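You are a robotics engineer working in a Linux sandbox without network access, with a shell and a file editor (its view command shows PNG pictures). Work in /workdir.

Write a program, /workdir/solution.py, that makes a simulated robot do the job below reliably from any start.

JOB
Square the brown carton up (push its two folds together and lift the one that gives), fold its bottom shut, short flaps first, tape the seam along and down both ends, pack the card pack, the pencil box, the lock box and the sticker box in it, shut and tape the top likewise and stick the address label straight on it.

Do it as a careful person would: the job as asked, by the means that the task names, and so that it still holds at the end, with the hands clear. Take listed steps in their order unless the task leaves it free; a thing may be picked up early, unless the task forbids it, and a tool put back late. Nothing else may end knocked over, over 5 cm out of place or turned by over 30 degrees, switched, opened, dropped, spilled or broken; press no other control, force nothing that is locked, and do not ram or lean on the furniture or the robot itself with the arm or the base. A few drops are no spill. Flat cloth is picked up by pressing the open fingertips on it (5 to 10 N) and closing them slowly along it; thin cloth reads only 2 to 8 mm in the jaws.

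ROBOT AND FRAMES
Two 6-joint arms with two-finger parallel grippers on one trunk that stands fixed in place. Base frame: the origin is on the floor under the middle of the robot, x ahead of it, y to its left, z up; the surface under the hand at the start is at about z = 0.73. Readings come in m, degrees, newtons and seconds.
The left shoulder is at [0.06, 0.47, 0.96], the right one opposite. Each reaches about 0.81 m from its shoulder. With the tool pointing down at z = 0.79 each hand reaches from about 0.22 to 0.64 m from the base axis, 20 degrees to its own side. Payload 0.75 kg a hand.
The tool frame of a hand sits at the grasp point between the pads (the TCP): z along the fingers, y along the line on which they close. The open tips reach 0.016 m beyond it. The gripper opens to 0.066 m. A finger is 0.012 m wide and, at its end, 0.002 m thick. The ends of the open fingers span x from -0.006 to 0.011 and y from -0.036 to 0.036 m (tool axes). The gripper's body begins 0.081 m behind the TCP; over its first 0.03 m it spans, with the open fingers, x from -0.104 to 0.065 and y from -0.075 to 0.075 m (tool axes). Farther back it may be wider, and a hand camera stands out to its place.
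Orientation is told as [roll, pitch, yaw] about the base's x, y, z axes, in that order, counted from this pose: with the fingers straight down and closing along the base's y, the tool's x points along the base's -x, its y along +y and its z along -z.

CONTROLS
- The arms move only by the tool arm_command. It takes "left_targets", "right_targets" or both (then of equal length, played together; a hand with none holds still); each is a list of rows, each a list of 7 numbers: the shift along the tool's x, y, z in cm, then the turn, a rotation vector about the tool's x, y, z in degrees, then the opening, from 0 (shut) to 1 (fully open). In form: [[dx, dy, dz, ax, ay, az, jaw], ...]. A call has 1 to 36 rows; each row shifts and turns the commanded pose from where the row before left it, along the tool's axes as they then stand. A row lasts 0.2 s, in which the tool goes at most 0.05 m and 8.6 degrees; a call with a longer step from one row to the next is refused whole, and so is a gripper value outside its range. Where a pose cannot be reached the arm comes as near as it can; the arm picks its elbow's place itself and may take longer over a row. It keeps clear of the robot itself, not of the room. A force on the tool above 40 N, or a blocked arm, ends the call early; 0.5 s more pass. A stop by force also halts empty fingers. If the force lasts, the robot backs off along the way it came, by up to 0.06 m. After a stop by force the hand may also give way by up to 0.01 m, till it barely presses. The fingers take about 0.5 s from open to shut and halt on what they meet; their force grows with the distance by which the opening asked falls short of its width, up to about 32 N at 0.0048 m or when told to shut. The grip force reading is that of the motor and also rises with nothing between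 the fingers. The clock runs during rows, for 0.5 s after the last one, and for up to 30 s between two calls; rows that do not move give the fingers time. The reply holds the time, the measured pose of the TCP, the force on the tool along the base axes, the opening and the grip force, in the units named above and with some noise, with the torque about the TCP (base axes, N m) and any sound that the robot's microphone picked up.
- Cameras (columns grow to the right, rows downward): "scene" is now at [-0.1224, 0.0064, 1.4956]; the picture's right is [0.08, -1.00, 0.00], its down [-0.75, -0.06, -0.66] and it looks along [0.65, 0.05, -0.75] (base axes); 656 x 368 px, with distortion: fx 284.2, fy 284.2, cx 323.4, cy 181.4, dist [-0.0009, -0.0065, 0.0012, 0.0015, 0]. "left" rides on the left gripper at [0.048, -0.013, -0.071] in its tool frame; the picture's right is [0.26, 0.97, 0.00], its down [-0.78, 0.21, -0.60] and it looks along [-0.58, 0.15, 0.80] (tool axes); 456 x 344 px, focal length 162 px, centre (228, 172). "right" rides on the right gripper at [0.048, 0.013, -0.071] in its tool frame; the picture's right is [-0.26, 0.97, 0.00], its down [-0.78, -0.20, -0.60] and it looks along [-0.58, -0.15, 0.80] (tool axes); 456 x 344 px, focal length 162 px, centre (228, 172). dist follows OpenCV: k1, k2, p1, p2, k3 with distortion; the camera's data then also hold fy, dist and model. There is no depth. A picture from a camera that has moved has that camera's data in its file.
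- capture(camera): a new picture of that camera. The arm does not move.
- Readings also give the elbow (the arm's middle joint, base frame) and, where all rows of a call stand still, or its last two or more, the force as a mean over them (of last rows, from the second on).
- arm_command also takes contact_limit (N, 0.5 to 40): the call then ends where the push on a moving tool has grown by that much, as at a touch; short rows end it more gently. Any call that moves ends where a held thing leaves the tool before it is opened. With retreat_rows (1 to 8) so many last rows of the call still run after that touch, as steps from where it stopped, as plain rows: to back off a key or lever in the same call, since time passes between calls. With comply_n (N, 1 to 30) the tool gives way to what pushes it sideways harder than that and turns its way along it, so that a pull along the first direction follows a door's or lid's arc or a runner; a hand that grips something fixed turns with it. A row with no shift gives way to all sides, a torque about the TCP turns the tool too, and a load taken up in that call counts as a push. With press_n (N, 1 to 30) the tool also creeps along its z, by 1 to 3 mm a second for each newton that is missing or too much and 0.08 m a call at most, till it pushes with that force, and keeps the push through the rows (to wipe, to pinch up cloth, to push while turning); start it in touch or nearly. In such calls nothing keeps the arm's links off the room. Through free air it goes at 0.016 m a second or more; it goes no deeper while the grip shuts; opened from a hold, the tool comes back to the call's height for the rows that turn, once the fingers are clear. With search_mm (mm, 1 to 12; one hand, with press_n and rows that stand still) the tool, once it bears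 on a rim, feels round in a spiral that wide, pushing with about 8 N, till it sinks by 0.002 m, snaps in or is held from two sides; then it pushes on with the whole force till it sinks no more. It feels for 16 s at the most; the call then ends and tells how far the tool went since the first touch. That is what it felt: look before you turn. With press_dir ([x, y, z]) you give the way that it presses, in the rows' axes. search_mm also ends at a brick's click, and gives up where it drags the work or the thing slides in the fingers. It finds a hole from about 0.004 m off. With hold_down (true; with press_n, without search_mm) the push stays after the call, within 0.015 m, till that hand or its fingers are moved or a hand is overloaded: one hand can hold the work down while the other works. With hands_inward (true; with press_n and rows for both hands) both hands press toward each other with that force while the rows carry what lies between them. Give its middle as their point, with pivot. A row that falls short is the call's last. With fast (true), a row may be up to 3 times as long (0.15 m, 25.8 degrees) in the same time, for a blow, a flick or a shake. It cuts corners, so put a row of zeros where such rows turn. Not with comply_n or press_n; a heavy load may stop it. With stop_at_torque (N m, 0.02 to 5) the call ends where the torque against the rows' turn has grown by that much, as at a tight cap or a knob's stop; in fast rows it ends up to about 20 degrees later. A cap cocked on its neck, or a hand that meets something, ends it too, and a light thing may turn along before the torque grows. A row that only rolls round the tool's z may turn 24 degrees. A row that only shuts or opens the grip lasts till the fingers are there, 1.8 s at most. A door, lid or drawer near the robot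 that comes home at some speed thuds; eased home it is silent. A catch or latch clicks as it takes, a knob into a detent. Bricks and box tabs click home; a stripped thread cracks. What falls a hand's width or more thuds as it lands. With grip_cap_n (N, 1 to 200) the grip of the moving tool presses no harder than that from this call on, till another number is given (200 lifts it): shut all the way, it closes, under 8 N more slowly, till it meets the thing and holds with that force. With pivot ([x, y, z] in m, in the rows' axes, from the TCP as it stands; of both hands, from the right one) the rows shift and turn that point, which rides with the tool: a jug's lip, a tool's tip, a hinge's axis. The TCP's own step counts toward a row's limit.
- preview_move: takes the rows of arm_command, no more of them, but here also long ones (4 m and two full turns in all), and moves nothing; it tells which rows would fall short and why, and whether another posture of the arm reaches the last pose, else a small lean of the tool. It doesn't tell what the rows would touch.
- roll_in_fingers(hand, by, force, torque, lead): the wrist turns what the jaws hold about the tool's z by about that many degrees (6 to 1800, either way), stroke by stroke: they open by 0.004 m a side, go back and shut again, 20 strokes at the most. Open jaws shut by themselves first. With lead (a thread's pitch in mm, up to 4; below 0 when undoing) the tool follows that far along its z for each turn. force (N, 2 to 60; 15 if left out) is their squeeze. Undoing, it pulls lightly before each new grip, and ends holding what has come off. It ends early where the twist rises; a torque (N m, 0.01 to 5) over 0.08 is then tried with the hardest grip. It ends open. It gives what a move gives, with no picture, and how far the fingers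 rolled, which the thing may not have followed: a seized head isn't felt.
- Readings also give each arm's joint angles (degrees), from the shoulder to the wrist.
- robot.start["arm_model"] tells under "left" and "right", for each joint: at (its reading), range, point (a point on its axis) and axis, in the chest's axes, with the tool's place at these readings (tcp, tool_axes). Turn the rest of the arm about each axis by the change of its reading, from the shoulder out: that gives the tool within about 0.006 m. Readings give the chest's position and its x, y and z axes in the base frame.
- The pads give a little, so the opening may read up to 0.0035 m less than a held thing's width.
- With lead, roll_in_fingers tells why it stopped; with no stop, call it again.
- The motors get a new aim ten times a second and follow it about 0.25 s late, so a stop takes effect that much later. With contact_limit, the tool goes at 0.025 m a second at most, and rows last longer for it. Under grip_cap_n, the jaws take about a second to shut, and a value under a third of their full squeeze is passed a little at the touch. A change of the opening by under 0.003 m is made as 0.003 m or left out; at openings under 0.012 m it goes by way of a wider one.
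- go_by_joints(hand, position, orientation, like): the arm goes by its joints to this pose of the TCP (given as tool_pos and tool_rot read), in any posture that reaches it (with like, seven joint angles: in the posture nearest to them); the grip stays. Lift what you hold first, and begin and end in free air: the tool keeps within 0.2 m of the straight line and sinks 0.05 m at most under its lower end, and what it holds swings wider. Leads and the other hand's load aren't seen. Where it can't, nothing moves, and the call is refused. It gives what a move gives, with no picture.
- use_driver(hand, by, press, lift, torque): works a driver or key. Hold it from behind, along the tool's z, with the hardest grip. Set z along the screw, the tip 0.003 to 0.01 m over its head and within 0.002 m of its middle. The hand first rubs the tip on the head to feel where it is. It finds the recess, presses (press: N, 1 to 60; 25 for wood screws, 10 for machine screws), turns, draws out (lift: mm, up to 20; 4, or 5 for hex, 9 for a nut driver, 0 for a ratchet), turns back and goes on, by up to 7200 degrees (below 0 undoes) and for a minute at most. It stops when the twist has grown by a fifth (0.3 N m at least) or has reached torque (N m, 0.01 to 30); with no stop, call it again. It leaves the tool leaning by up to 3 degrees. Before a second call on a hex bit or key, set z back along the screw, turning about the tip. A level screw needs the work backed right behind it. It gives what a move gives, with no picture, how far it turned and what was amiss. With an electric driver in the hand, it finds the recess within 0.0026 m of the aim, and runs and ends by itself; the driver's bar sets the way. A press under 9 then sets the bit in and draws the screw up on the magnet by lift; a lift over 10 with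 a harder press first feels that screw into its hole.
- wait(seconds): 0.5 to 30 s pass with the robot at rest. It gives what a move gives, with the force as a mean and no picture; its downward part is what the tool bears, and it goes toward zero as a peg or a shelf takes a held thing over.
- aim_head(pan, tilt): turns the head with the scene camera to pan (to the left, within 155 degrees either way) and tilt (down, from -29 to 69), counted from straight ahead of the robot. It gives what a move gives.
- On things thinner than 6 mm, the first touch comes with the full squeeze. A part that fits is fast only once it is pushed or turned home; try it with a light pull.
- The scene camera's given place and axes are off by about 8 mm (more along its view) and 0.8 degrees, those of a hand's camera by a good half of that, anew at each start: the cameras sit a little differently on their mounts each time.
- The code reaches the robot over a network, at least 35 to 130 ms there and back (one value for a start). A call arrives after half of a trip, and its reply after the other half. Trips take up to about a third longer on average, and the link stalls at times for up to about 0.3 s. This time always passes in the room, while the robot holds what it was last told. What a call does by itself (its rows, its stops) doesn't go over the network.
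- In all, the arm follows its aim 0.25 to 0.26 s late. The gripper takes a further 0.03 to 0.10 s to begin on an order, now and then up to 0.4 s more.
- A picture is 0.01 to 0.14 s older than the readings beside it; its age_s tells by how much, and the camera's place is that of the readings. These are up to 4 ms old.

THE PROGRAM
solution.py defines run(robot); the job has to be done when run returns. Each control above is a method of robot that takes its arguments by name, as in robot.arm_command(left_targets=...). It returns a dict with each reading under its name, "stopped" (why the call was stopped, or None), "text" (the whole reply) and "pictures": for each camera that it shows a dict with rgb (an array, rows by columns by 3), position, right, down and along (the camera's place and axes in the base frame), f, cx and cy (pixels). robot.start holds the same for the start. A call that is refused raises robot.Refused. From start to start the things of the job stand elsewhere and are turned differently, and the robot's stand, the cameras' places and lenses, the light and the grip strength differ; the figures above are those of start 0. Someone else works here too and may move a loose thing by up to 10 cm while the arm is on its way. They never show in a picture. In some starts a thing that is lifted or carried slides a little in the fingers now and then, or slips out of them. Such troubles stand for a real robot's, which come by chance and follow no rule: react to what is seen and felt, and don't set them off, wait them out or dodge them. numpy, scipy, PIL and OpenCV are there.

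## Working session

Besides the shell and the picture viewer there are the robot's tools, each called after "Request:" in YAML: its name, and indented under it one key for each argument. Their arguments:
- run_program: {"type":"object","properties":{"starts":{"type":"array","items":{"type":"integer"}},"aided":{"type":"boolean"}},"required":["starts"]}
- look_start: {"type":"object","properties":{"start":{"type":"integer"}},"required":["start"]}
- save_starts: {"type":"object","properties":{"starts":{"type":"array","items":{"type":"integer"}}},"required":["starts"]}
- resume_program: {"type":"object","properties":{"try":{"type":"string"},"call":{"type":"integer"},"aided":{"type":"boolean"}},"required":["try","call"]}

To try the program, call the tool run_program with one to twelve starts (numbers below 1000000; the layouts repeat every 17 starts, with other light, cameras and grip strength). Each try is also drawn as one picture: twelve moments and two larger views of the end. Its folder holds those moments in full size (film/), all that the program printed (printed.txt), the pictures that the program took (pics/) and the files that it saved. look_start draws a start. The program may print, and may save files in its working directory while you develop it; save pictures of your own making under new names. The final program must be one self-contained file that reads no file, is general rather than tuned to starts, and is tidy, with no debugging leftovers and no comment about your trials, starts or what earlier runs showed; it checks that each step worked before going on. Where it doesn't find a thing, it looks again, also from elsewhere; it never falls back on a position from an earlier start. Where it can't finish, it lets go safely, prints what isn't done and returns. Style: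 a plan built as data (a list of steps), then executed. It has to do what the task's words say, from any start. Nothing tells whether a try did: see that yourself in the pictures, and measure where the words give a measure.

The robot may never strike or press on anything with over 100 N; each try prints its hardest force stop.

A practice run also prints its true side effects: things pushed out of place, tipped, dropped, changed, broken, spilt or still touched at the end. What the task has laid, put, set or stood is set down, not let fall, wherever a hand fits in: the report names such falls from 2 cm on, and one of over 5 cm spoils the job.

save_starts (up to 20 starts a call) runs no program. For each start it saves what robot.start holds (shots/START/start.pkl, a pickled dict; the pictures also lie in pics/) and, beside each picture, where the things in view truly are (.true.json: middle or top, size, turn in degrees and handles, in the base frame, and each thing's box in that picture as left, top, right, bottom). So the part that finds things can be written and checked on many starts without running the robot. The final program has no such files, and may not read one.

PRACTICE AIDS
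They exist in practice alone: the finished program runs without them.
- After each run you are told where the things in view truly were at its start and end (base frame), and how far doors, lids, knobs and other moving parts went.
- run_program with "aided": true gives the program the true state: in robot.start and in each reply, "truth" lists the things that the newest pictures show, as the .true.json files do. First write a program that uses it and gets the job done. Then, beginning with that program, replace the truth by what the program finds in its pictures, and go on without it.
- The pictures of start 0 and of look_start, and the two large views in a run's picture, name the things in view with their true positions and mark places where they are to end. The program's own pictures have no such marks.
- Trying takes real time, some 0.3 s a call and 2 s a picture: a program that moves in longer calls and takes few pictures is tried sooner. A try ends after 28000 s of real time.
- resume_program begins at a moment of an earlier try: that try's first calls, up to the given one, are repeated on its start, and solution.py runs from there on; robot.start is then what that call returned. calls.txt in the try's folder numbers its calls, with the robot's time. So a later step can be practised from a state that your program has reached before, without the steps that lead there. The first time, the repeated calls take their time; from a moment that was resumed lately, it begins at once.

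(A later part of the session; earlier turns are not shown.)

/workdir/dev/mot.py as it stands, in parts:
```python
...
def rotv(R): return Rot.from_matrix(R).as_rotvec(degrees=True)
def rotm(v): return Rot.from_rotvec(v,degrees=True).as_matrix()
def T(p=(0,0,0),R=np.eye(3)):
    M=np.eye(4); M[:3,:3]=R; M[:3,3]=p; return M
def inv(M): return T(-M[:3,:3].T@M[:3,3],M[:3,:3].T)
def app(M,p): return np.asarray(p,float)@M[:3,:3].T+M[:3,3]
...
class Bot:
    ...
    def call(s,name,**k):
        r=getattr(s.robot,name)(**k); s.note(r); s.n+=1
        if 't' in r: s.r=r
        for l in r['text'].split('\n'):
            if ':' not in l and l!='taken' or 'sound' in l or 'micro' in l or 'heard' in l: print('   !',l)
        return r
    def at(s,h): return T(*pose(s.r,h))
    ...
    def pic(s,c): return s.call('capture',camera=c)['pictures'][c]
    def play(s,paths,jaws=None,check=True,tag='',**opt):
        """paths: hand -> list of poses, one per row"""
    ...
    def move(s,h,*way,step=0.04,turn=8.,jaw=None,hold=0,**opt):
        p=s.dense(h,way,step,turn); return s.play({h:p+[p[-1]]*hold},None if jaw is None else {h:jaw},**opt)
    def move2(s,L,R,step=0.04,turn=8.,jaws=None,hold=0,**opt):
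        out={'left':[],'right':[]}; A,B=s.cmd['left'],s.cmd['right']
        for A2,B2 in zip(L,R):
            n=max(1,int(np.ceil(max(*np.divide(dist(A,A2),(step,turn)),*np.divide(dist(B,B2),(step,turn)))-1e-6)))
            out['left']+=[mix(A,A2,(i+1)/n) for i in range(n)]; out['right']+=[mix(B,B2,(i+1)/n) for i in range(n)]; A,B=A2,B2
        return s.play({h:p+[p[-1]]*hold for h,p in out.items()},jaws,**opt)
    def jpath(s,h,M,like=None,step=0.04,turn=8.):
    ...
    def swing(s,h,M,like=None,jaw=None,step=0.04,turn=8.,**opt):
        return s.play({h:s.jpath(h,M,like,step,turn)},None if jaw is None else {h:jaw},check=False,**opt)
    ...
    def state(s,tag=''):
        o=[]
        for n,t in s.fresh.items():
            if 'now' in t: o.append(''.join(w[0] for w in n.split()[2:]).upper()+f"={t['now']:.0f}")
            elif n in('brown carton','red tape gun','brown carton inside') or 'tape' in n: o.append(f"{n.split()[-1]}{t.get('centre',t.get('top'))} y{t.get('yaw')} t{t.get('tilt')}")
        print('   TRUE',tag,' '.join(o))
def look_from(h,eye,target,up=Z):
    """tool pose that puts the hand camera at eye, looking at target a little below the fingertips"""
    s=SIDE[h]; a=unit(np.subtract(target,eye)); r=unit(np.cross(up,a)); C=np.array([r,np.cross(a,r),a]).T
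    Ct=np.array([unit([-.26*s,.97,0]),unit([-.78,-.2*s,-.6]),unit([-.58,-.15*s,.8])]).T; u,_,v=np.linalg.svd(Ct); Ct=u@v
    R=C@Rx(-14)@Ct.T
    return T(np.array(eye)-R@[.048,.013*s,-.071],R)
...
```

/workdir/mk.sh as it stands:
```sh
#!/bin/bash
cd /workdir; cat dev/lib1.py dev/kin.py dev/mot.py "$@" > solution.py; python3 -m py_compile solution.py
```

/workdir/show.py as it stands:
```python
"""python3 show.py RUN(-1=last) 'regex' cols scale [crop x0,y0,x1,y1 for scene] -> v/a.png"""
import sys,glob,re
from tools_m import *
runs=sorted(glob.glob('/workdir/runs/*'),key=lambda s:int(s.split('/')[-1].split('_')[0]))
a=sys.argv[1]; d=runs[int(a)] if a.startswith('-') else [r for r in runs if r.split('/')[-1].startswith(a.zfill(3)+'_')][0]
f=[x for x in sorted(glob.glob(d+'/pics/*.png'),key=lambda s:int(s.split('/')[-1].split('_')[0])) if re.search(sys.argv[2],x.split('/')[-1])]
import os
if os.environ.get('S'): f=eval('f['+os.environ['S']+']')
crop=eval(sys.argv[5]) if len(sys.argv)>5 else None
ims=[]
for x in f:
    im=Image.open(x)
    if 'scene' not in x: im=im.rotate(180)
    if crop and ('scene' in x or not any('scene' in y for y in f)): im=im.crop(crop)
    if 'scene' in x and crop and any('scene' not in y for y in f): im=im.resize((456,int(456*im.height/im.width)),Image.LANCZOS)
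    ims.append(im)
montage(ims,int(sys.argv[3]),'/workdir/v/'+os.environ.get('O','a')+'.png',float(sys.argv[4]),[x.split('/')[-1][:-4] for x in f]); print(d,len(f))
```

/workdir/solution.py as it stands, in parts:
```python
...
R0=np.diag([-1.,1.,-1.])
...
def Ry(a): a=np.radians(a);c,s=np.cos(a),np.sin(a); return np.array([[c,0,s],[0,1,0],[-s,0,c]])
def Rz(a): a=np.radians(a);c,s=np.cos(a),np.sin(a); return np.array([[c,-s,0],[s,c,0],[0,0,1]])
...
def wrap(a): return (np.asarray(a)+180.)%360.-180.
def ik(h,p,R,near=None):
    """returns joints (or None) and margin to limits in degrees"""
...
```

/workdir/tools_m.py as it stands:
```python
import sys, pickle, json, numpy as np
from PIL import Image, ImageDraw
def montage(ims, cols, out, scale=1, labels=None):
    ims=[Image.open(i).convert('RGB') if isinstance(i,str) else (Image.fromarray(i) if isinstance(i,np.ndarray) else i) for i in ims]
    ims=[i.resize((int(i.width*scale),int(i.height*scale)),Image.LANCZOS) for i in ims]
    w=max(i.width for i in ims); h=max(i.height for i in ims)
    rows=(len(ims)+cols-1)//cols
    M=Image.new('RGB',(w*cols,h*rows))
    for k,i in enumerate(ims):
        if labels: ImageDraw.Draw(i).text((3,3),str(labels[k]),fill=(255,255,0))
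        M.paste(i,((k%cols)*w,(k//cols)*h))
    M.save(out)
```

View /workdir/v/a.png

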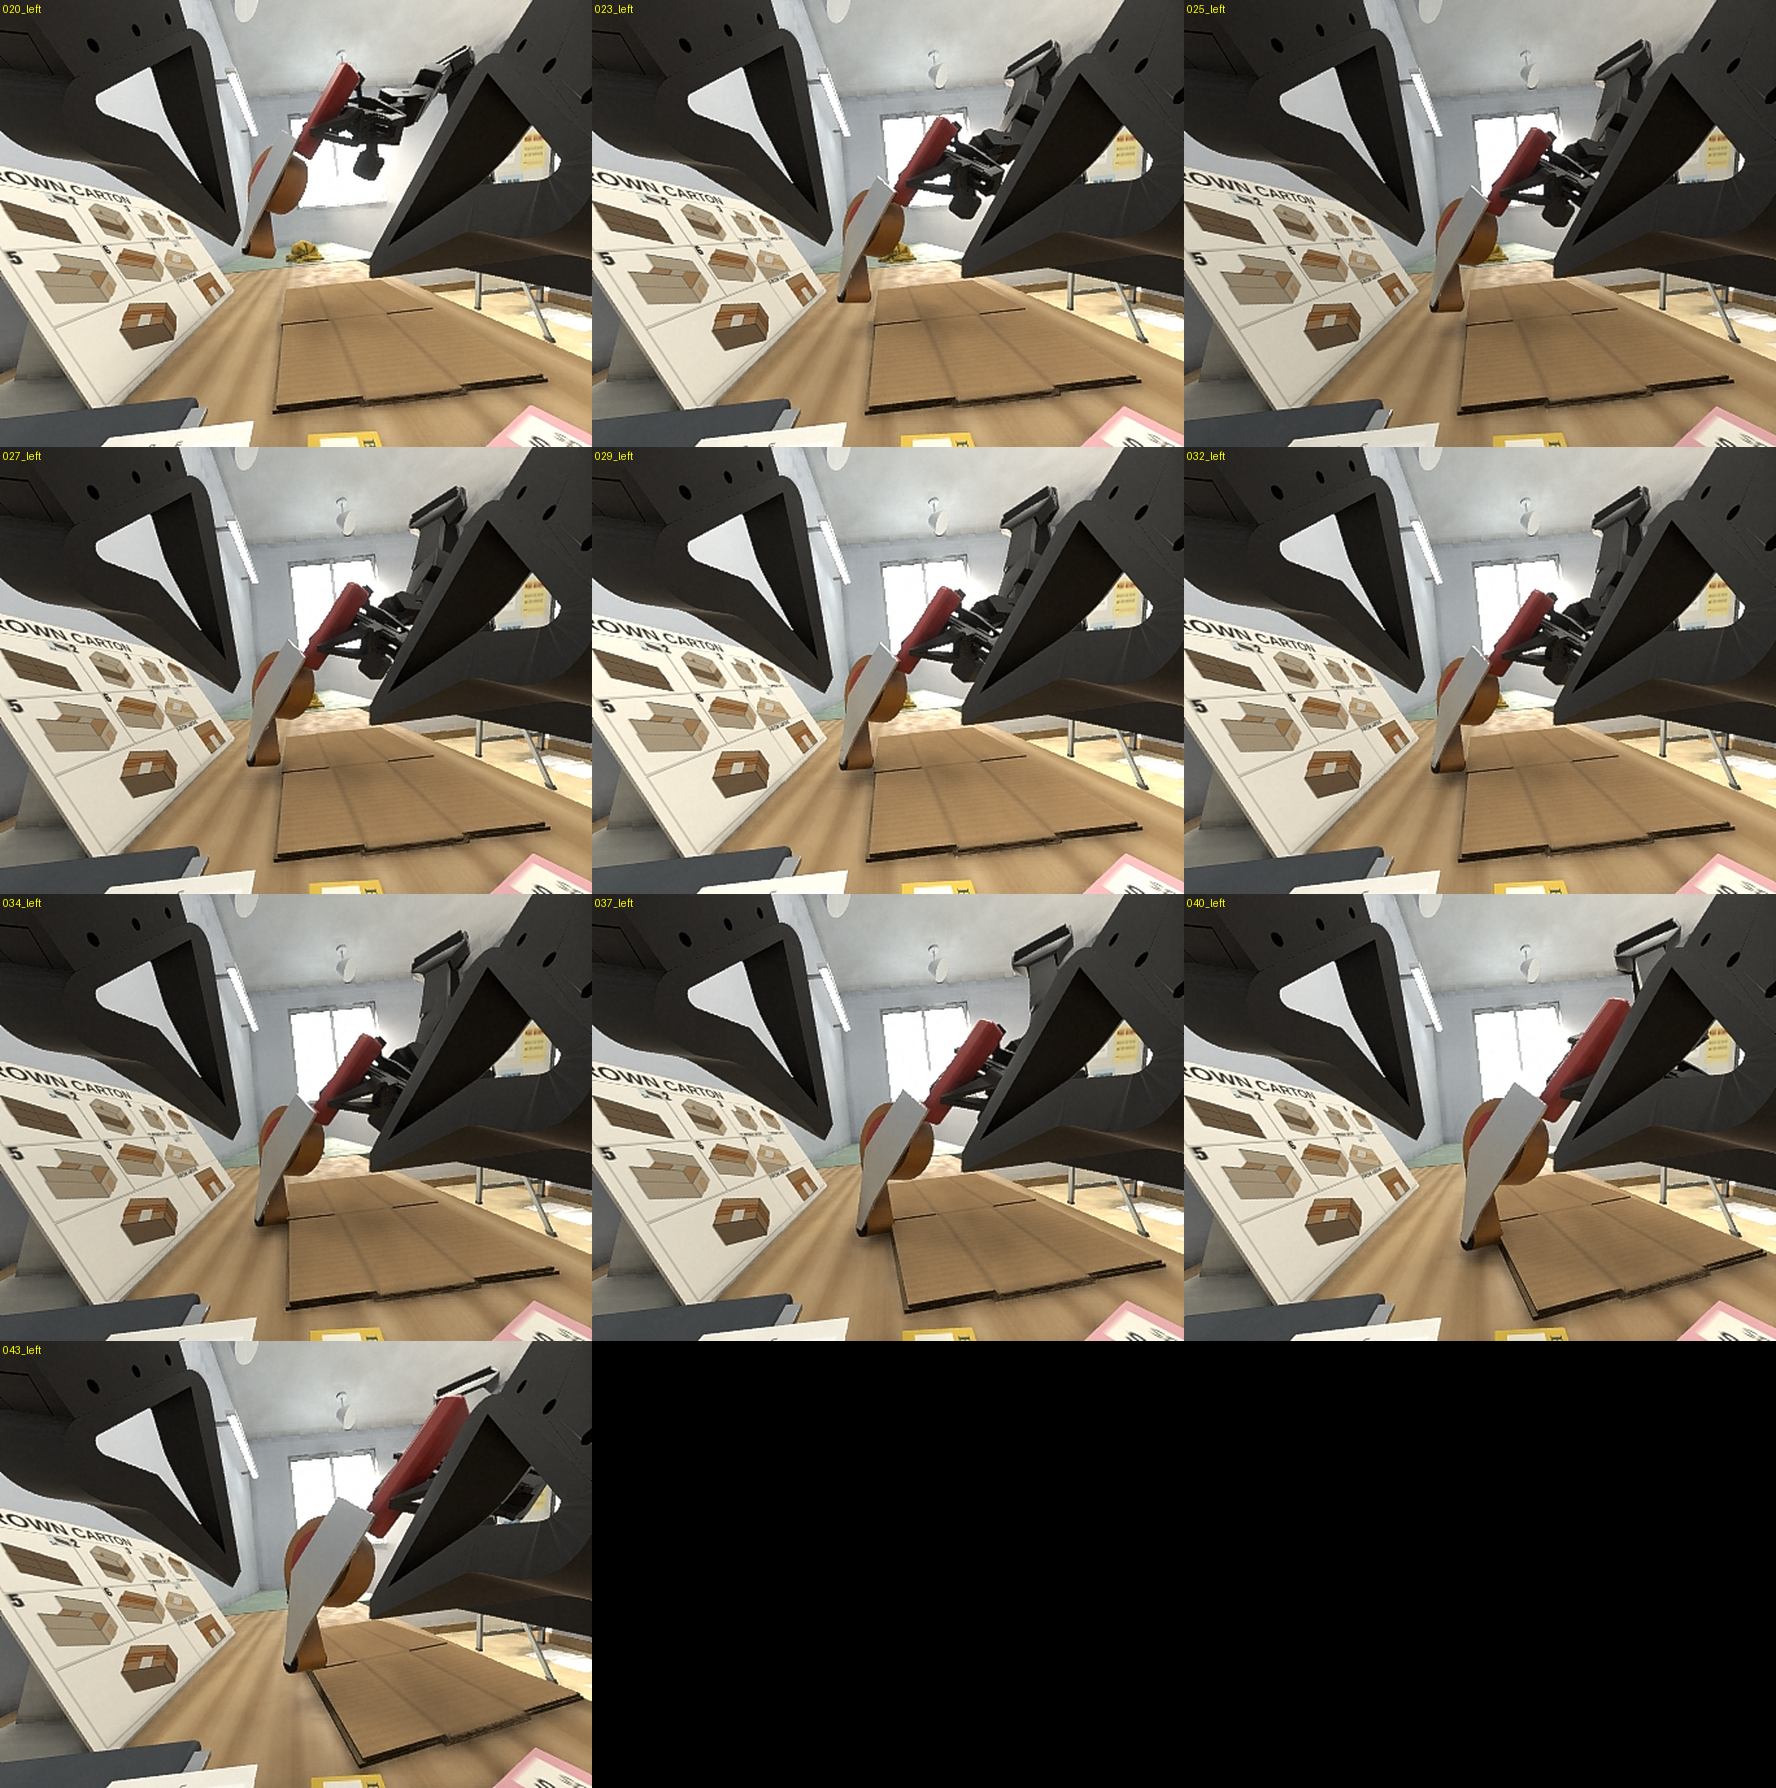

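View /workdir/v/b.png

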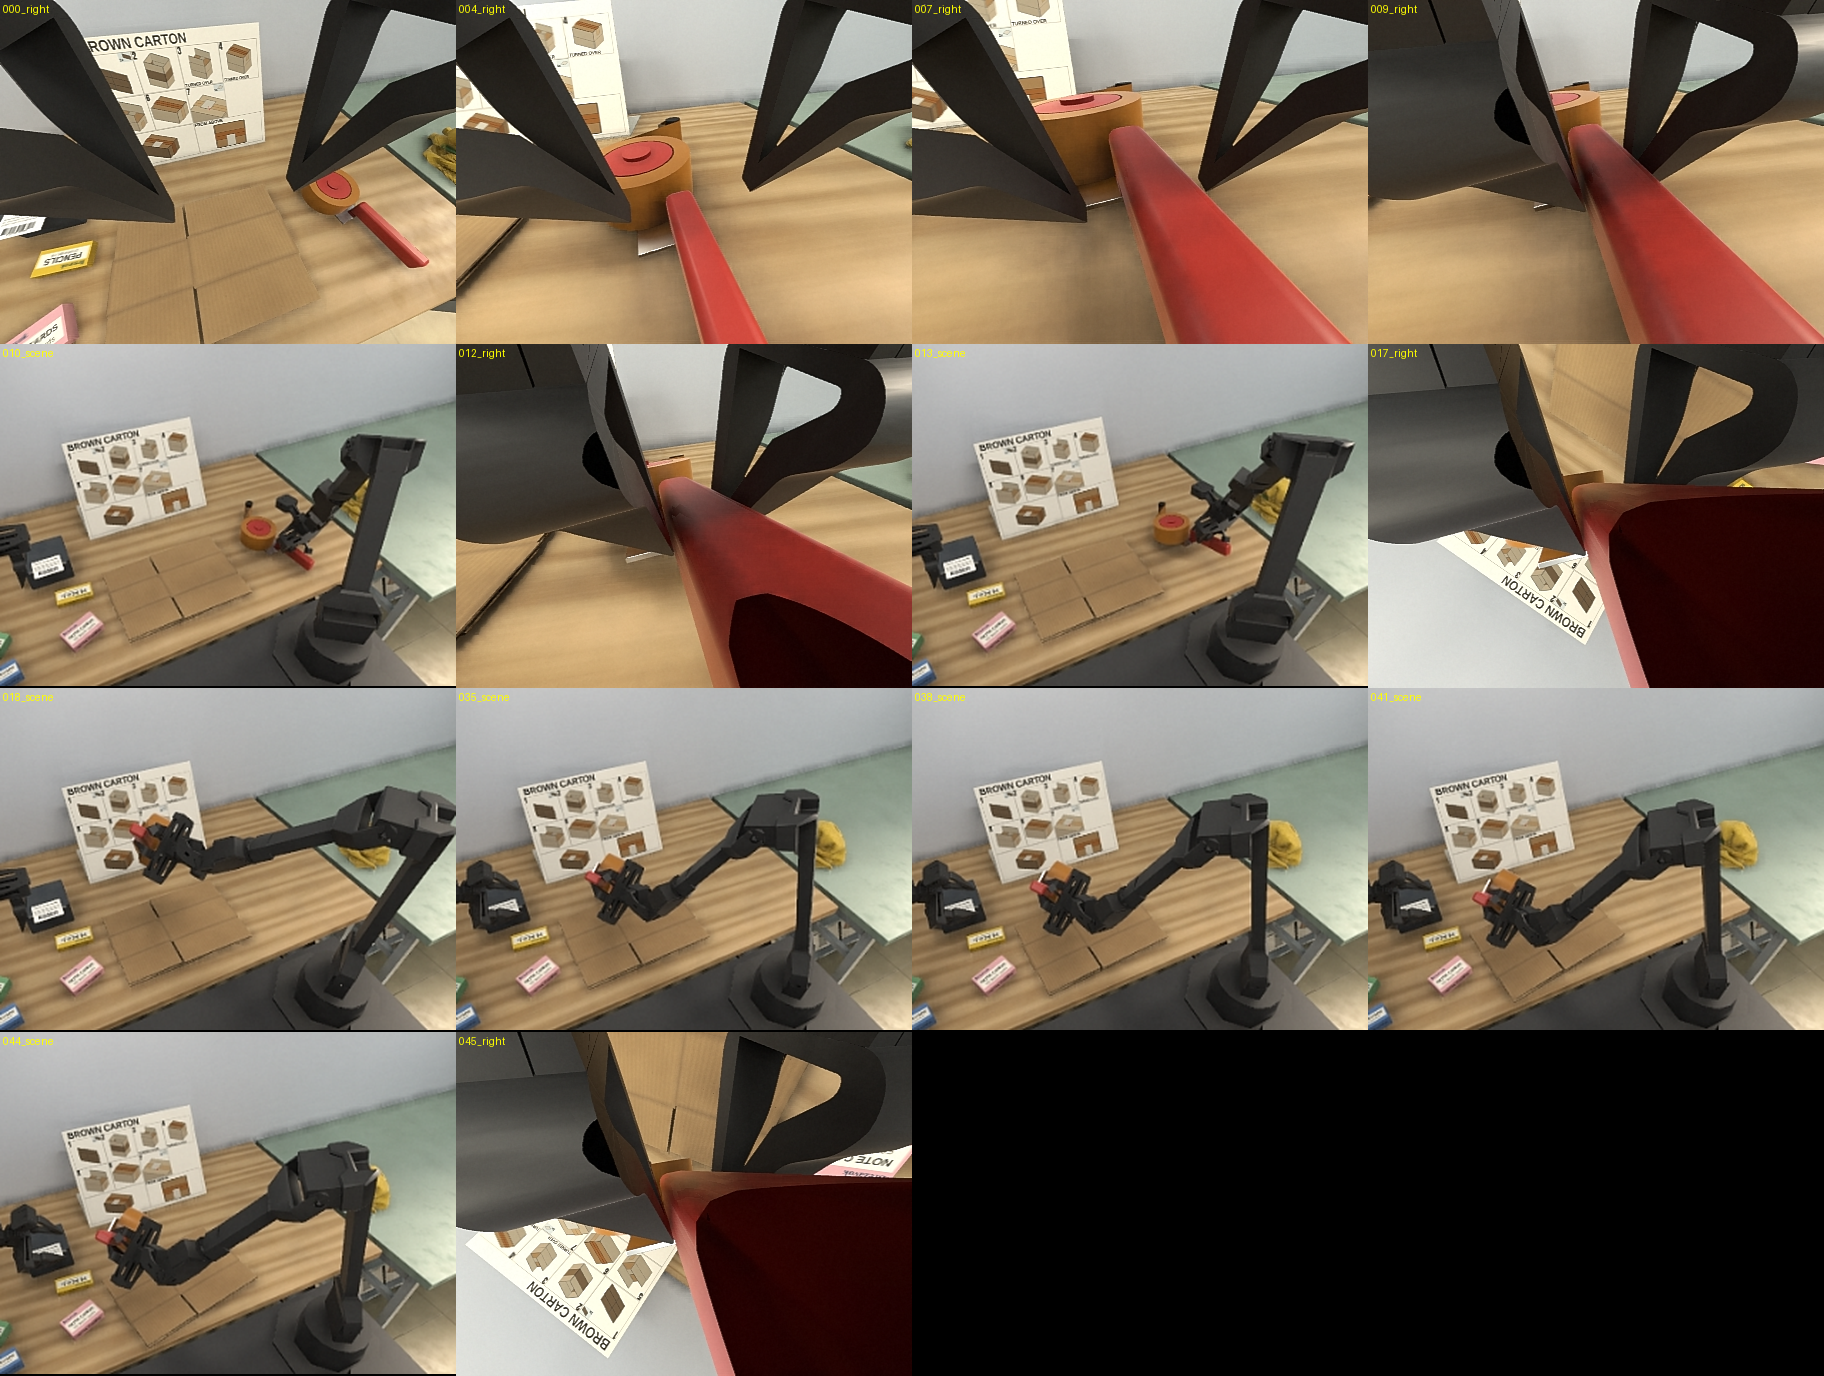

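```bash
cd /workdir
cat >> dev/mot.py <<'EOF'
def true_gun(b,guess):
    from scipy.optimize import least_squares
    g=b.fresh['red tape gun']; d=np.subtract(g['handles'][0],g['centre'])
    def res(v):
        R=rotm(v)@guess
        return np.r_[(R@[-.0937,-.017,0]-d)*1000,wrap(np.degrees(np.arctan2(R[1,0],R[0,0]))-g['yaw'])*np.hypot(R[0,0],R[1,0])*2,(np.degrees(np.arccos(R[2,2]))-g['tilt'])*2,v*.01]
    r=least_squares(res,np.zeros(3)); return T(g['centre'],rotm(r.x)@guess)
EOF
cat > dev/e2.py <<'EOF'
def body(b):
    b.jaw['right']=0
    b.pic('scene')
    H=T([-0.058,-0.017,-0.002],Ry(-45)@R0)
    G=true_gun(b,(b.at('right')@inv(H))[:3,:3]); H=inv(G)@b.at('right'); print('H',H[:3,3],rotv(H[:3,:3]@R0))
    def gun(p,tilt,head=100):
        R=Rz(head)@np.array([-X,Z,Y]).T@Rz(-tilt)
        return T(np.array(p)-R@[.141,-.05,0],R)@H
    def st():
        b.pic('left')
        if 'red tape gun' not in b.fresh: b.pic('scene')
        if 'red tape gun' in b.fresh:
            G=true_gun(b,(b.at('right')@inv(H))[:3,:3]); K=inv(G)@b.at('right'); print('   roller',app(G,[.141,-.05,0]),'gx',G[:3,0],'H',K[:3,3],rotv(K[:3,:3]@H[:3,:3].T).round(1),b.fresh.get('brown carton',{}).get('centre'),[n for n in b.fresh if 'tape' in n or 'strip' in n])
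    P=lambda d,z:[.48-d*.174,-.42+d*.985,z]
    b.swing('right',gun(P(0,.8),50),tag='turn')
    b.swing('left',look_from('left',[.49,0.0,.86],[.47,-.33,.74]),tag='look'); st()
    for z in (.77,.755,.745,.735):
        b.move('right',gun(P(0,z),50),step=.004,tag='press'); st()
    for d in (.02,.06,.12):
        b.move('right',gun(P(d,.738),50),step=.005,tag='pull'); st()
    b.move('right',gun(P(.14,.79),50),step=.005,tag='raise'); st(); b.pic('scene')
    b.move('right',gun(P(.16,.82),50),step=.005,tag='raise'); st(); b.pic('scene')
    print(b.fresh.keys())
EOF
./mk.sh dev/e2.py; python3 - <<'EOF'
exec(open('/workdir/solution.py').read())
H=T([-0.058,-0.017,-0.002],Ry(-45)@R0)
for d,z in((0,.8),(0,.735),(.12,.735),(.16,.82)):
    R=Rz(100)@np.array([-X,Z,Y]).T@Rz(-50); M=T(np.array([.48-d*.174,-.42+d*.985,z])-R@[.141,-.05,0],R)@H
    print(M[:3,3],M[:3,3]-.2*M[:3,2],ik('right',M[:3,3],M[:3,:3]))
M=look_from('left',[.49,0.0,.86],[.47,-.33,.74]);print(ik('left',M[:3,3],M[:3,:3]))
EOF
```

```text
[ 0.464 -0.319  0.974] [ 0.309 -0.254  1.082] (array([  40.942,    4.707,  120.322,  -73.052,   51.963, -118.604]), np.float64(56.395998724298934))
[ 0.464 -0.319  0.909] [ 0.309 -0.254  1.017] (array([  40.942,   13.315,  124.204,  -83.121,   49.365, -102.784]), np.float64(53.79592712925782))
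[ 0.443 -0.2    0.909] [ 0.288 -0.135  1.017] (array([  55.669,   23.77 ,  106.397,  -69.68 ,   61.41 , -108.365]), np.float64(46.230142677021))
[ 0.436 -0.161  0.994] [ 0.281 -0.096  1.102] (array([  59.359,   20.076,   93.359,  -61.557,   71.243, -123.569]), np.float64(49.92386765118329))
(array([ 43.314,  66.735,  30.838,  42.764,  56.241, -81.03 ]), np.float64(3.2654329888778904))
```

```bash
cd /workdir && sed -i "s/b.swing('right',gun(P(0,.8),50),tag='turn')/b.swing('right',gun(P(0,.8),50),like=b.q('right'),tag='turn')/" dev/e2.py && ./mk.sh dev/e2.py
```

```text
(no output)
```

Request:
resume_program:
  try: "004_start7"
  call: 14
  aided: true

```text
start 7: the program ran to its end; ended at 43 s after 24 calls; force stops 0; side effects: parcel gun is still touched; picture: runs/005_start7/film.png
truly, at the start (base frame, m): brown carton middle [0.437, -0.225, 0.732], turned -90.0 degrees; card pack middle [0.388, -0.025, 0.742], turned -67.0 degrees; brown carton inside top [0.397, -0.225, 0.808], turned -90.0 degrees; pencil box middle [0.51, -0.033, 0.739], turned 86.0 degrees; lock box middle [0.345, 0.16, 0.746], turned -77.0 degrees; sticker box middle [0.44, 0.176, 0.744], turned -127.0 degrees; address label middle [0.58, 0.01, 0.806], turned -90.0 degrees; brown carton back wall middle [0.437, -0.375, 0.741], turned to 178.0 degrees (shut 90.0, open 0.0); brown carton back bottom flap middle [0.353, -0.375, 0.741], turned to 0.0 degrees (shut 90.0, open 0.0); brown carton back top flap middle [0.521, -0.375, 0.741], turned to 0.0 degrees (shut 90.0, open 0.0); brown carton front bottom flap middle [0.353, -0.225, 0.732], turned to 0.0 degrees (shut 90.0, open 0.0); brown carton left wall middle [0.437, -0.195, 0.738], turned to 2.0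 degrees (shut 90.0, open 0.0); brown carton left bottom flap middle [0.357, -0.195, 0.738], turned to 0.0 degrees (shut 90.0, open 0.0); brown carton front top flap middle [0.521, -0.225, 0.732], turned to 0.0 degrees (shut 90.0, open 0.0); brown carton left top flap middle [0.517, -0.195, 0.738], turned to 0.0 degrees (shut 90.0, open 0.0); red tape gun middle [0.456, -0.626, 0.759], turned 10.0 degrees
truly, at the end (base frame, m): brown carton middle [0.437, -0.225, 0.732], turned -90.0 degrees; card pack middle [0.388, -0.025, 0.742], turned -67.0 degrees; brown carton inside top [0.397, -0.225, 0.808], turned -90.0 degrees; pencil box middle [0.51, -0.033, 0.739], turned 86.0 degrees; lock box middle [0.345, 0.16, 0.746], turned -77.0 degrees; sticker box middle [0.44, 0.176, 0.744], turned -127.0 degrees; address label middle [0.58, 0.01, 0.806], turned -90.0 degrees; red tape gun middle [0.443, -0.219, 0.946], turned -82.0 degrees; brown carton left top flap middle [0.517, -0.195, 0.738], turned to 0.0 degrees (shut 90.0, open 0.0); brown carton left wall middle [0.437, -0.195, 0.738], turned to 2.0 degrees (shut 90.0, open 0.0); brown carton front top flap middle [0.521, -0.225, 0.732], turned to 0.0 degrees (shut 90.0, open 0.0); label feeder middle [0.633, 0.01, 0.767], turned -90.0 degrees; brown carton left bottom flap middle [0.357, -0.195, 0.738], turned to 0.0 degrees (shut 90.0, open 0.0); brown carton front bottom flap middle [0.353, -0.225, 0.732], turned to -0.0 degrees (shut 90.0, open 0.0); brown carton back top flap middle [0.521, -0.375, 0.741], turned to 0.4 degrees (shut 90.0, open 0.0); brown carton back wall middle [0.437, -0.375, 0.741], turned to 178.0 degrees (shut 90.0, open 0.0)
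truly, parts that move: brown carton back wall turns from 90 (shut) to 0 (open) degrees: 178 at the start, 178 to 178 on the way, 178 at the end; brown carton back bottom flap turns from 90 (shut) to 0 (open) degrees: 0 at the start, 0 to 0 on the way, 0 at the end; brown carton back top flap turns from 90 (shut) to 0 (open) degrees: 0 at the start, 0 to 0.4 on the way, 0.4 at the end; brown carton front bottom flap turns from 90 (shut) to 0 (open) degrees: 0 at the start, 0 to 0 on the way, -0 at the end; brown carton left wall turns from 90 (shut) to 0 (open) degrees: 2 at the start, 2 to 2 on the way, 2 at the end; brown carton left bottom flap turns from 90 (shut) to 0 (open) degrees: 0 at the start, 0 to 0 on the way, 0 at the end; brown carton front top flap turns from 90 (shut) to 0 (open) degrees: 0 at the start, 0 to 0 on the way, 0 at the end; brown carton left top flap turns from 90 (shut) to 0 (open) degrees: 0 at the start, 0 to 0 on the way, 0 at the end
 press r at [ 0.468 -0.314  0.927] err [4. 1. 9.] [ 0.  -1.6 -0.3] F [0.7 0.9 2. ] M [-0.06, 0.18, 0.01] gap 0.0217 q [ 41.  11. 126.  91. -48.  78.]
   roller [ 0.484 -0.421  0.752] gx [ 0.118 -0.63  -0.767] H [-0.063 -0.021 -0.005] [1.6 0.6 0.4] [0.437, -0.225, 0.735] ['red tape gun']
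#11 t=29.8 press r at [ 0.471 -0.313  0.923] err [ 7.  2. 15.] [-0.8 -2.4  0.3] F [1.5 1.4 5.1] M [-0.57, 0.06, 0.0] gap 0.0217 q [ 41.  12. 126.  89. -48.  80.]
   roller [ 0.487 -0.425  0.751] gx [ 0.115 -0.654 -0.748] H [-0.063 -0.021 -0.004] [ 1.2  1.9 -0.4] [0.437, -0.225, 0.735] ['red tape gun']
#13 t=31.6 pull r at [ 0.465 -0.3    0.92 ] err [ 4. -6.  9.] [-1.6 -1.7 -0.3] F [-3.9 -4.2  3.7] M [-0.66, -0.06, 0.1] gap 0.0218 q [ 43.  13. 124.  92. -50.  79.]
   roller [ 0.484 -0.42   0.753] gx [ 0.132 -0.686 -0.716] H [-0.063 -0.021 -0.005] [ 0.3  0.3 -2.4] [0.437, -0.225, 0.735] ['red tape gun']
#15 t=34.1 pull r at [ 0.46  -0.263  0.92 ] err [ 6. -7.  9.] [-1.6 -1.8 -0.3] F [-2.9 -5.9  4.8] M [-0.74, -0.11, 0.07] gap 0.0218 q [ 48.  16. 119.  97. -54.  76.]
   roller [ 0.476 -0.383  0.754] gx [ 0.119 -0.687 -0.717] H [-0.062 -0.021 -0.005] [ 1.1  1.  -2.3] [0.437, -0.225, 0.735] ['red tape gun']
#17 t=37.4 pull r at [ 0.451 -0.203  0.92 ] err [ 7. -6.  9.] [-1.8 -2.  -0.3] F [-2.1 -5.9  4.1] M [-0.68, -0.12, 0.12] gap 0.022 q [ 55.  22. 109. 104. -60.  73.]
   roller [ 0.468 -0.326  0.756] gx [ 0.125 -0.697 -0.706] H [-0.063 -0.021 -0.004] [ 1.5  0.9 -3. ] [0.437, -0.225, 0.732] ['red tape gun']
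#19 t=40.6 raise r at [ 0.442 -0.179  0.949] err [  2.  -3. -14.] [-1.5  0.  -0.9] F [ 1.   0.2 -9.2] M [0.37, 0.0, 0.12] gap 0.0218 q [ 58.  21. 103. 111. -64.  64.]
   roller [ 0.453 -0.296  0.778] gx [ 0.094 -0.666 -0.74 ] H [-0.064 -0.021 -0.005] [ 0.5  0.6 -0.8] [0.437, -0.225, 0.732] ['red tape gun']
#22 t=43.0 raise r at [ 0.439 -0.16   0.978] err [  2.  -3. -15.] [-1.6  0.  -0.9] F [-0.9 -0.5 -8.1] M [0.39, -0.02, 0.12] gap 0.0218 q [ 59.  21.  97. 114. -67.  58.]
   roller [ 0.45  -0.277  0.807] gx [ 0.094 -0.666 -0.74 ] H [-0.064 -0.021 -0.005] [ 0.5  0.5 -0.7] [0.437, -0.225, 0.732] ['red tape gun']
dict_keys(['brown carton', 'card pack', 'brown carton inside', 'pencil box', 'lock box', 'sticker box', 'address label', 'red tape gun', 'brown carton left top flap', 'brown carton left wall', 'brown carton front top flap', 'label feeder', 'brown carton left bottom flap', 'brown carton front bottom flap', 'brown carton back top flap', 'brown carton back wall'])
real 46
```

```bash
cd /workdir && d=$(ls -d runs/* | tail -1); head -12 $d/printed.txt | cut -c1-220; python3 show.py -1 left 4 1.6 100,60,380,320
```

```text
H [-0.06  -0.021 -0.003] [ -2.5   -41.001   1.276]
#2 t=18.9 turn r at [ 0.463 -0.318  0.973] err [-1. -3. -0.] [ 0.3 -0.7 -0.6] F [-3.9 -4.8 -3.9] M [0.36, -0.02, 0.09] gap 0.0217 q [ 41.   3. 124. 101. -48.  65.]
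#3 t=23.2 look l at [ 0.484 -0.087  0.848] err [-1. -1. -1.] [0.6 0.4 0.1] F [-7.9  7.8  2.2] M [0.1, 0.02, 0.01] gap 0.0659 q [ 44.  68.  29.  42.  57. -79.]
   roller [ 0.472 -0.424  0.795] gx [ 0.09  -0.627 -0.774] H [-0.064 -0.021 -0.005] [1.4 1.1 0.5] [0.437, -0.225, 0.732] ['red tape gun']
#5 t=25.5 press r at [ 0.466 -0.314  0.948] err [1. 0. 5.] [ 0.6 -1.1 -1. ] F [ 1.4  1.5 -1.6] M [0.24, 0.05, -0.13] gap 0.0217 q [ 41.   7. 125.  96. -48.  72.]
   roller [ 0.478 -0.421  0.771] gx [ 0.097 -0.626 -0.774] H [-0.064 -0.021 -0.005] [0.6 1.  0.3] [0.437, -0.225, 0.732] ['red tape gun']
#7 t=27.1 press r at [ 0.467 -0.314  0.934] err [3. 1. 6.] [ 0.5 -1.2 -0.7] F [ 0.3  1.2 -0.7] M [0.25, 0.06, -0.11] gap 0.0217 q [ 41.   9. 125.  94. -47.  76.]
   roller [ 0.481 -0.42   0.757] gx [ 0.108 -0.626 -0.772] H [-0.063 -0.021 -0.005] [1.2 0.6 0.2] [0.437, -0.225, 0.732] ['red tape gun']
#9 t=28.4 press r at [ 0.468 -0.314  0.927] err [4. 1. 9.] [ 0.  -1.6 -0.3] F [0.7 0.9 2. ] M [-0.06, 0.18, 0.01] gap 0.0217 q [ 41.  11. 126.  91. -48.  78.]
   roller [ 0.484 -0.421  0.752] gx [ 0.118 -0.63  -0.767] H [-0.063 -0.021 -0.005] [1.6 0.6 0.4] [0.437, -0.225, 0.735] ['red tape gun']
#11 t=29.8 press r at [ 0.471 -0.313  0.923] err [ 7.  2. 15.] [-0.8 -2.4  0.3] F [1.5 1.4 5.1] M [-0.57, 0.06, 0.0] gap 0.0217 q [ 41.  12. 126.  89. -48.  80.]
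   roller [ 0.487 -0.425  0.751] gx [ 0.115 -0.654 -0.748] H [-0.063 -0.021 -0.004] [ 1.2  1.9 -0.4] [0.437, -0.225, 0.735] ['red tape gun']
/workdir/runs/005_start7 10
```

View /workdir/v/a.png

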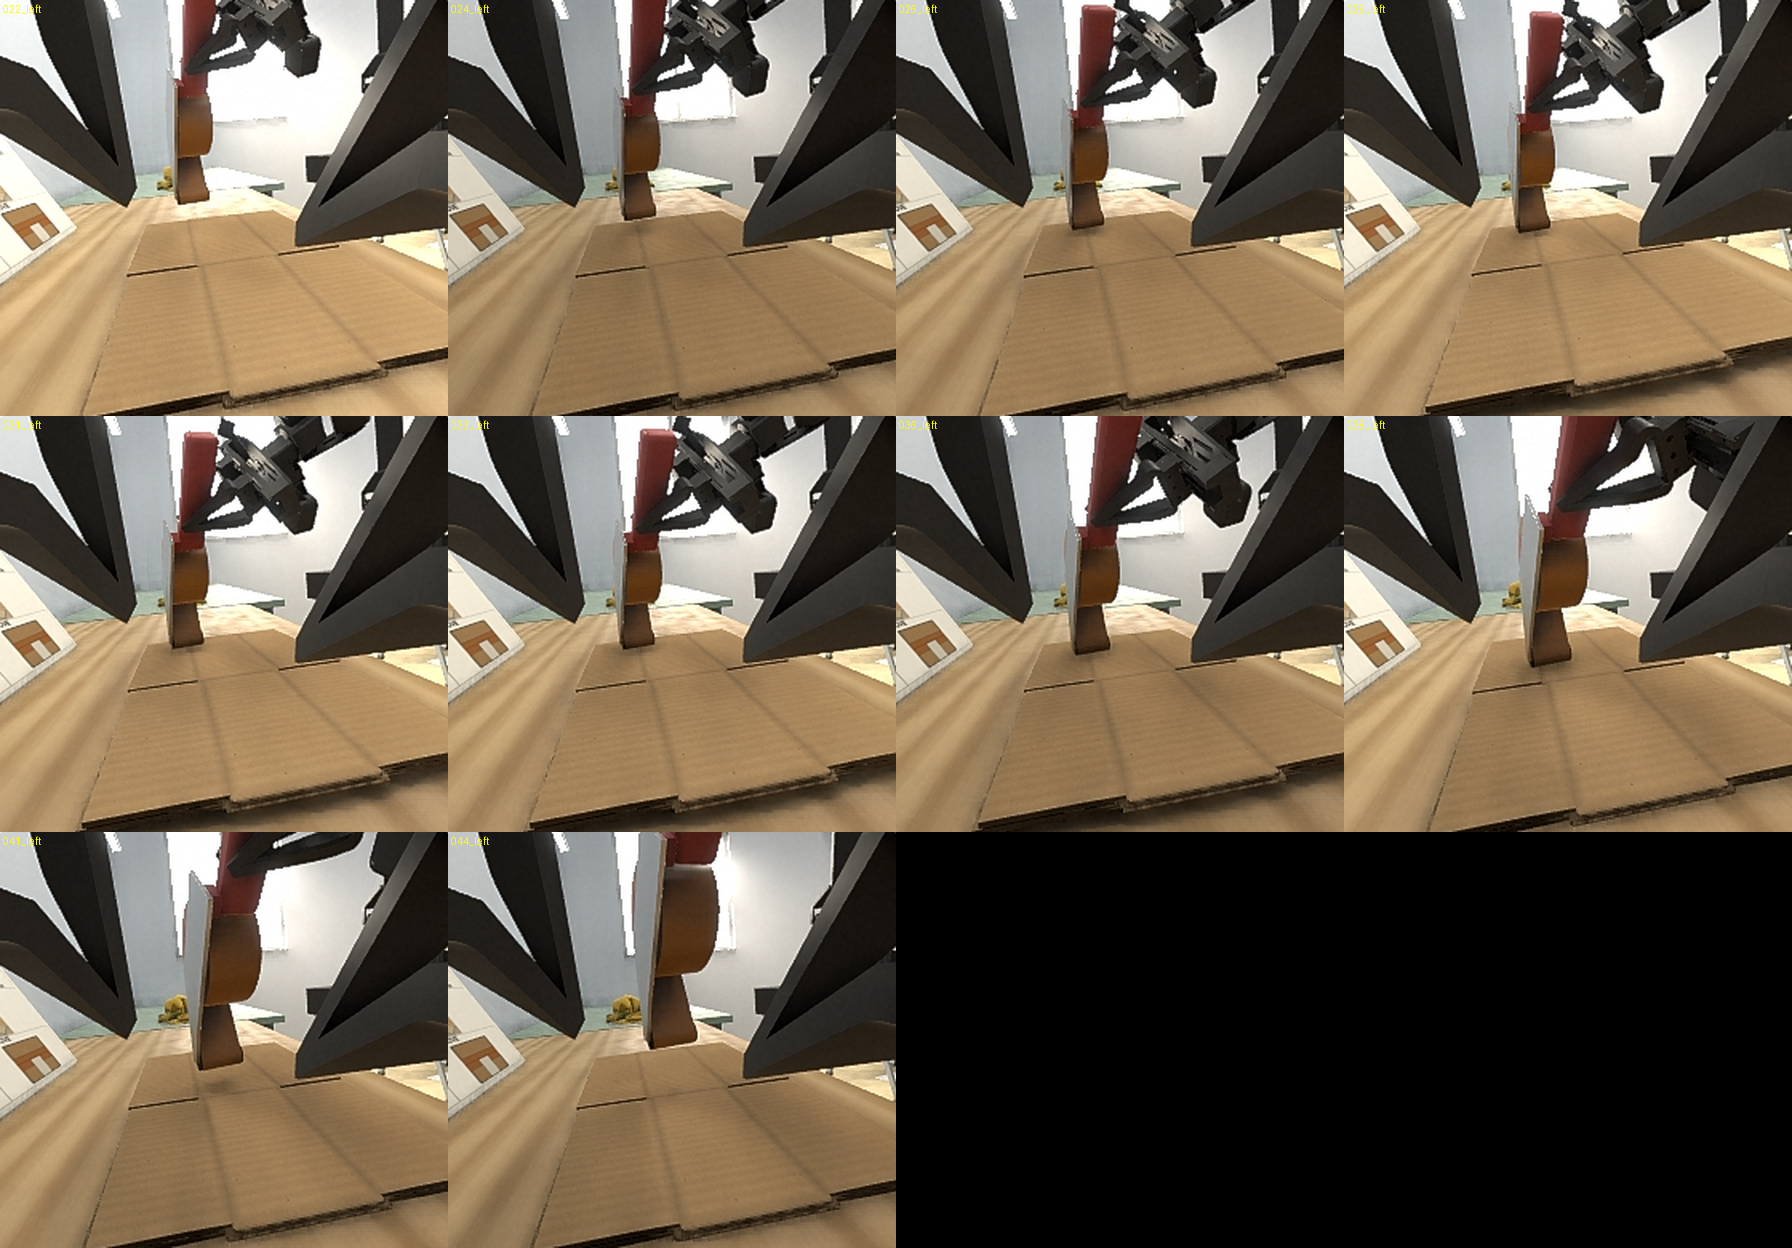

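```bash
cd /workdir
cat >> dev/mot.py <<'EOF'
def flat_frame(b):
    w=b.truth['brown carton left wall']; c=b.truth['brown carton inside']; R=Rz(c['yaw']+90)
    return T(np.array([*c['top'][:2],0.73])+R@[0.04,0,0],R)
def tip(p,R,off=(0,0,.016)): return T(np.asarray(p,float)-R@off,R)
def snap(b,*cams):
    for c in cams or ['scene']: b.pic(c)
    b.state()
EOF
cat > dev/e3.py <<'EOF'
def body(b):
    C=flat_frame(b); print(C[:3,3])
    b.call('aim_head',pan=-8,tilt=52)
    RL=Rz(-90)@Ry(-45)@R0; RR=Rz(90)@Ry(-45)@R0
    L=lambda y,z: C@tip([0,y,z],RL); R=lambda y,z: C@tip([0,y,z],RR)
    b.play({'left':b.jpath('left',L(.125,.06)),'right':b.jpath('right',R(-.28,.06))},{'left':.8,'right':.8},tag='over'); snap(b,'scene','left','right')
    b.move2([L(.12,.004)],[R(-.275,.004)],step=.008,tag='down'); snap(b,'left','right')
    b.move2([L(.108,.004)],[R(-.255,.004)],step=.004,tag='in'); snap(b)
    b.move2([L(.104,.004)],[R(-.245,.004)],step=.004,tag='in'); snap(b,'left','right')
    for th in(15,30,50,70,90):
        a=np.radians(th); b.move('right',R(-.105-.14*np.cos(a),.004+.135*np.sin(a)),step=.008,tag=f'arc{th}'); snap(b)
    snap(b,'left','right')
    b.move('right',R(-.22,.14),step=.008,tag='off'); snap(b)
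    b.call('wait',seconds=5); snap(b)
EOF
./mk.sh dev/e3.py && python3 dev/fake.py 12 | grep -v TRUE | sed 's/err.*gap//' | tail -16
```

```text
[ 0.387 -0.075  0.73 ]
#2 t=4.9 over l at [0.387 0.061 0.801]  0.0527 q [  39.   36.  103.   77.   34. -115.]
#2 t=4.9 over r at [ 0.387 -0.366  0.801]  0.0527 q [  -7.   26.  125.   59.   55. -144.]
#6 t=7.0 down l at [0.387 0.056 0.745]  0.0527 q [  40.   45.  100.   86.   33. -126.]
#6 t=7.0 down r at [ 0.387 -0.361  0.745]  0.0527 q [  -6.   36.  124.   66.   50. -153.]
#9 t=8.5 in l at [0.387 0.044 0.745]  0.0527 q [  41.   45.   98.   85.   32. -123.]
#9 t=8.5 in r at [ 0.387 -0.341  0.745]  0.0527 q [  -2.   36.  124.   69.   49. -153.]
#11 t=9.6 in l at [0.387 0.04  0.745]  0.0527 q [  41.   46.   98.   85.   32. -123.]
#11 t=9.6 in r at [ 0.387 -0.331  0.745]  0.0527 q [  -0.   36.  124.   71.   49. -153.]
#14 t=11.1 arc15 r at [ 0.387 -0.327  0.78 ]  0.0527 q [   0.   29.  125.   67.   50. -146.]
#16 t=12.6 arc30 r at [ 0.387 -0.313  0.813]  0.0527 q [   3.   23.  126.   65.   51. -139.]
#18 t=14.3 arc50 r at [ 0.387 -0.281  0.849]  0.0527 q [   8.   18.  125.   63.   51. -130.]
#20 t=16.2 arc70 r at [ 0.387 -0.239  0.872]  0.0527 q [  15.   15.  122.   63.   50. -121.]
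#22 t=18.1 arc90 r at [ 0.387 -0.191  0.88 ]  0.0527 q [  23.   16.  118.   64.   46. -114.]
#26 t=21.6 off r at [ 0.387 -0.306  0.881]  0.0527 q [   4.   12.  124.   57.   57. -125.]
real 0
```

```bash
cd /workdir && sed -i 's/,.004)/,.005)/g' dev/e3.py && sed -i 's/step=.005/step=.004/g' dev/e3.py && ./mk.sh dev/e3.py && cat > last.sh <<'EOF'
#!/bin/bash
d=$(ls -d /workdir/runs/* | sort -t/ -k4 -n | tail -1); cat $d/printed.txt | sed 's/ M \[[^]]*\]//; s/ tNone//; s/  */ /g; s/\[ /[/g; s/ \]/]/g' | cut -c1-${1:-200}
EOF
chmod +x last.sh
```

```text
(no output)
```

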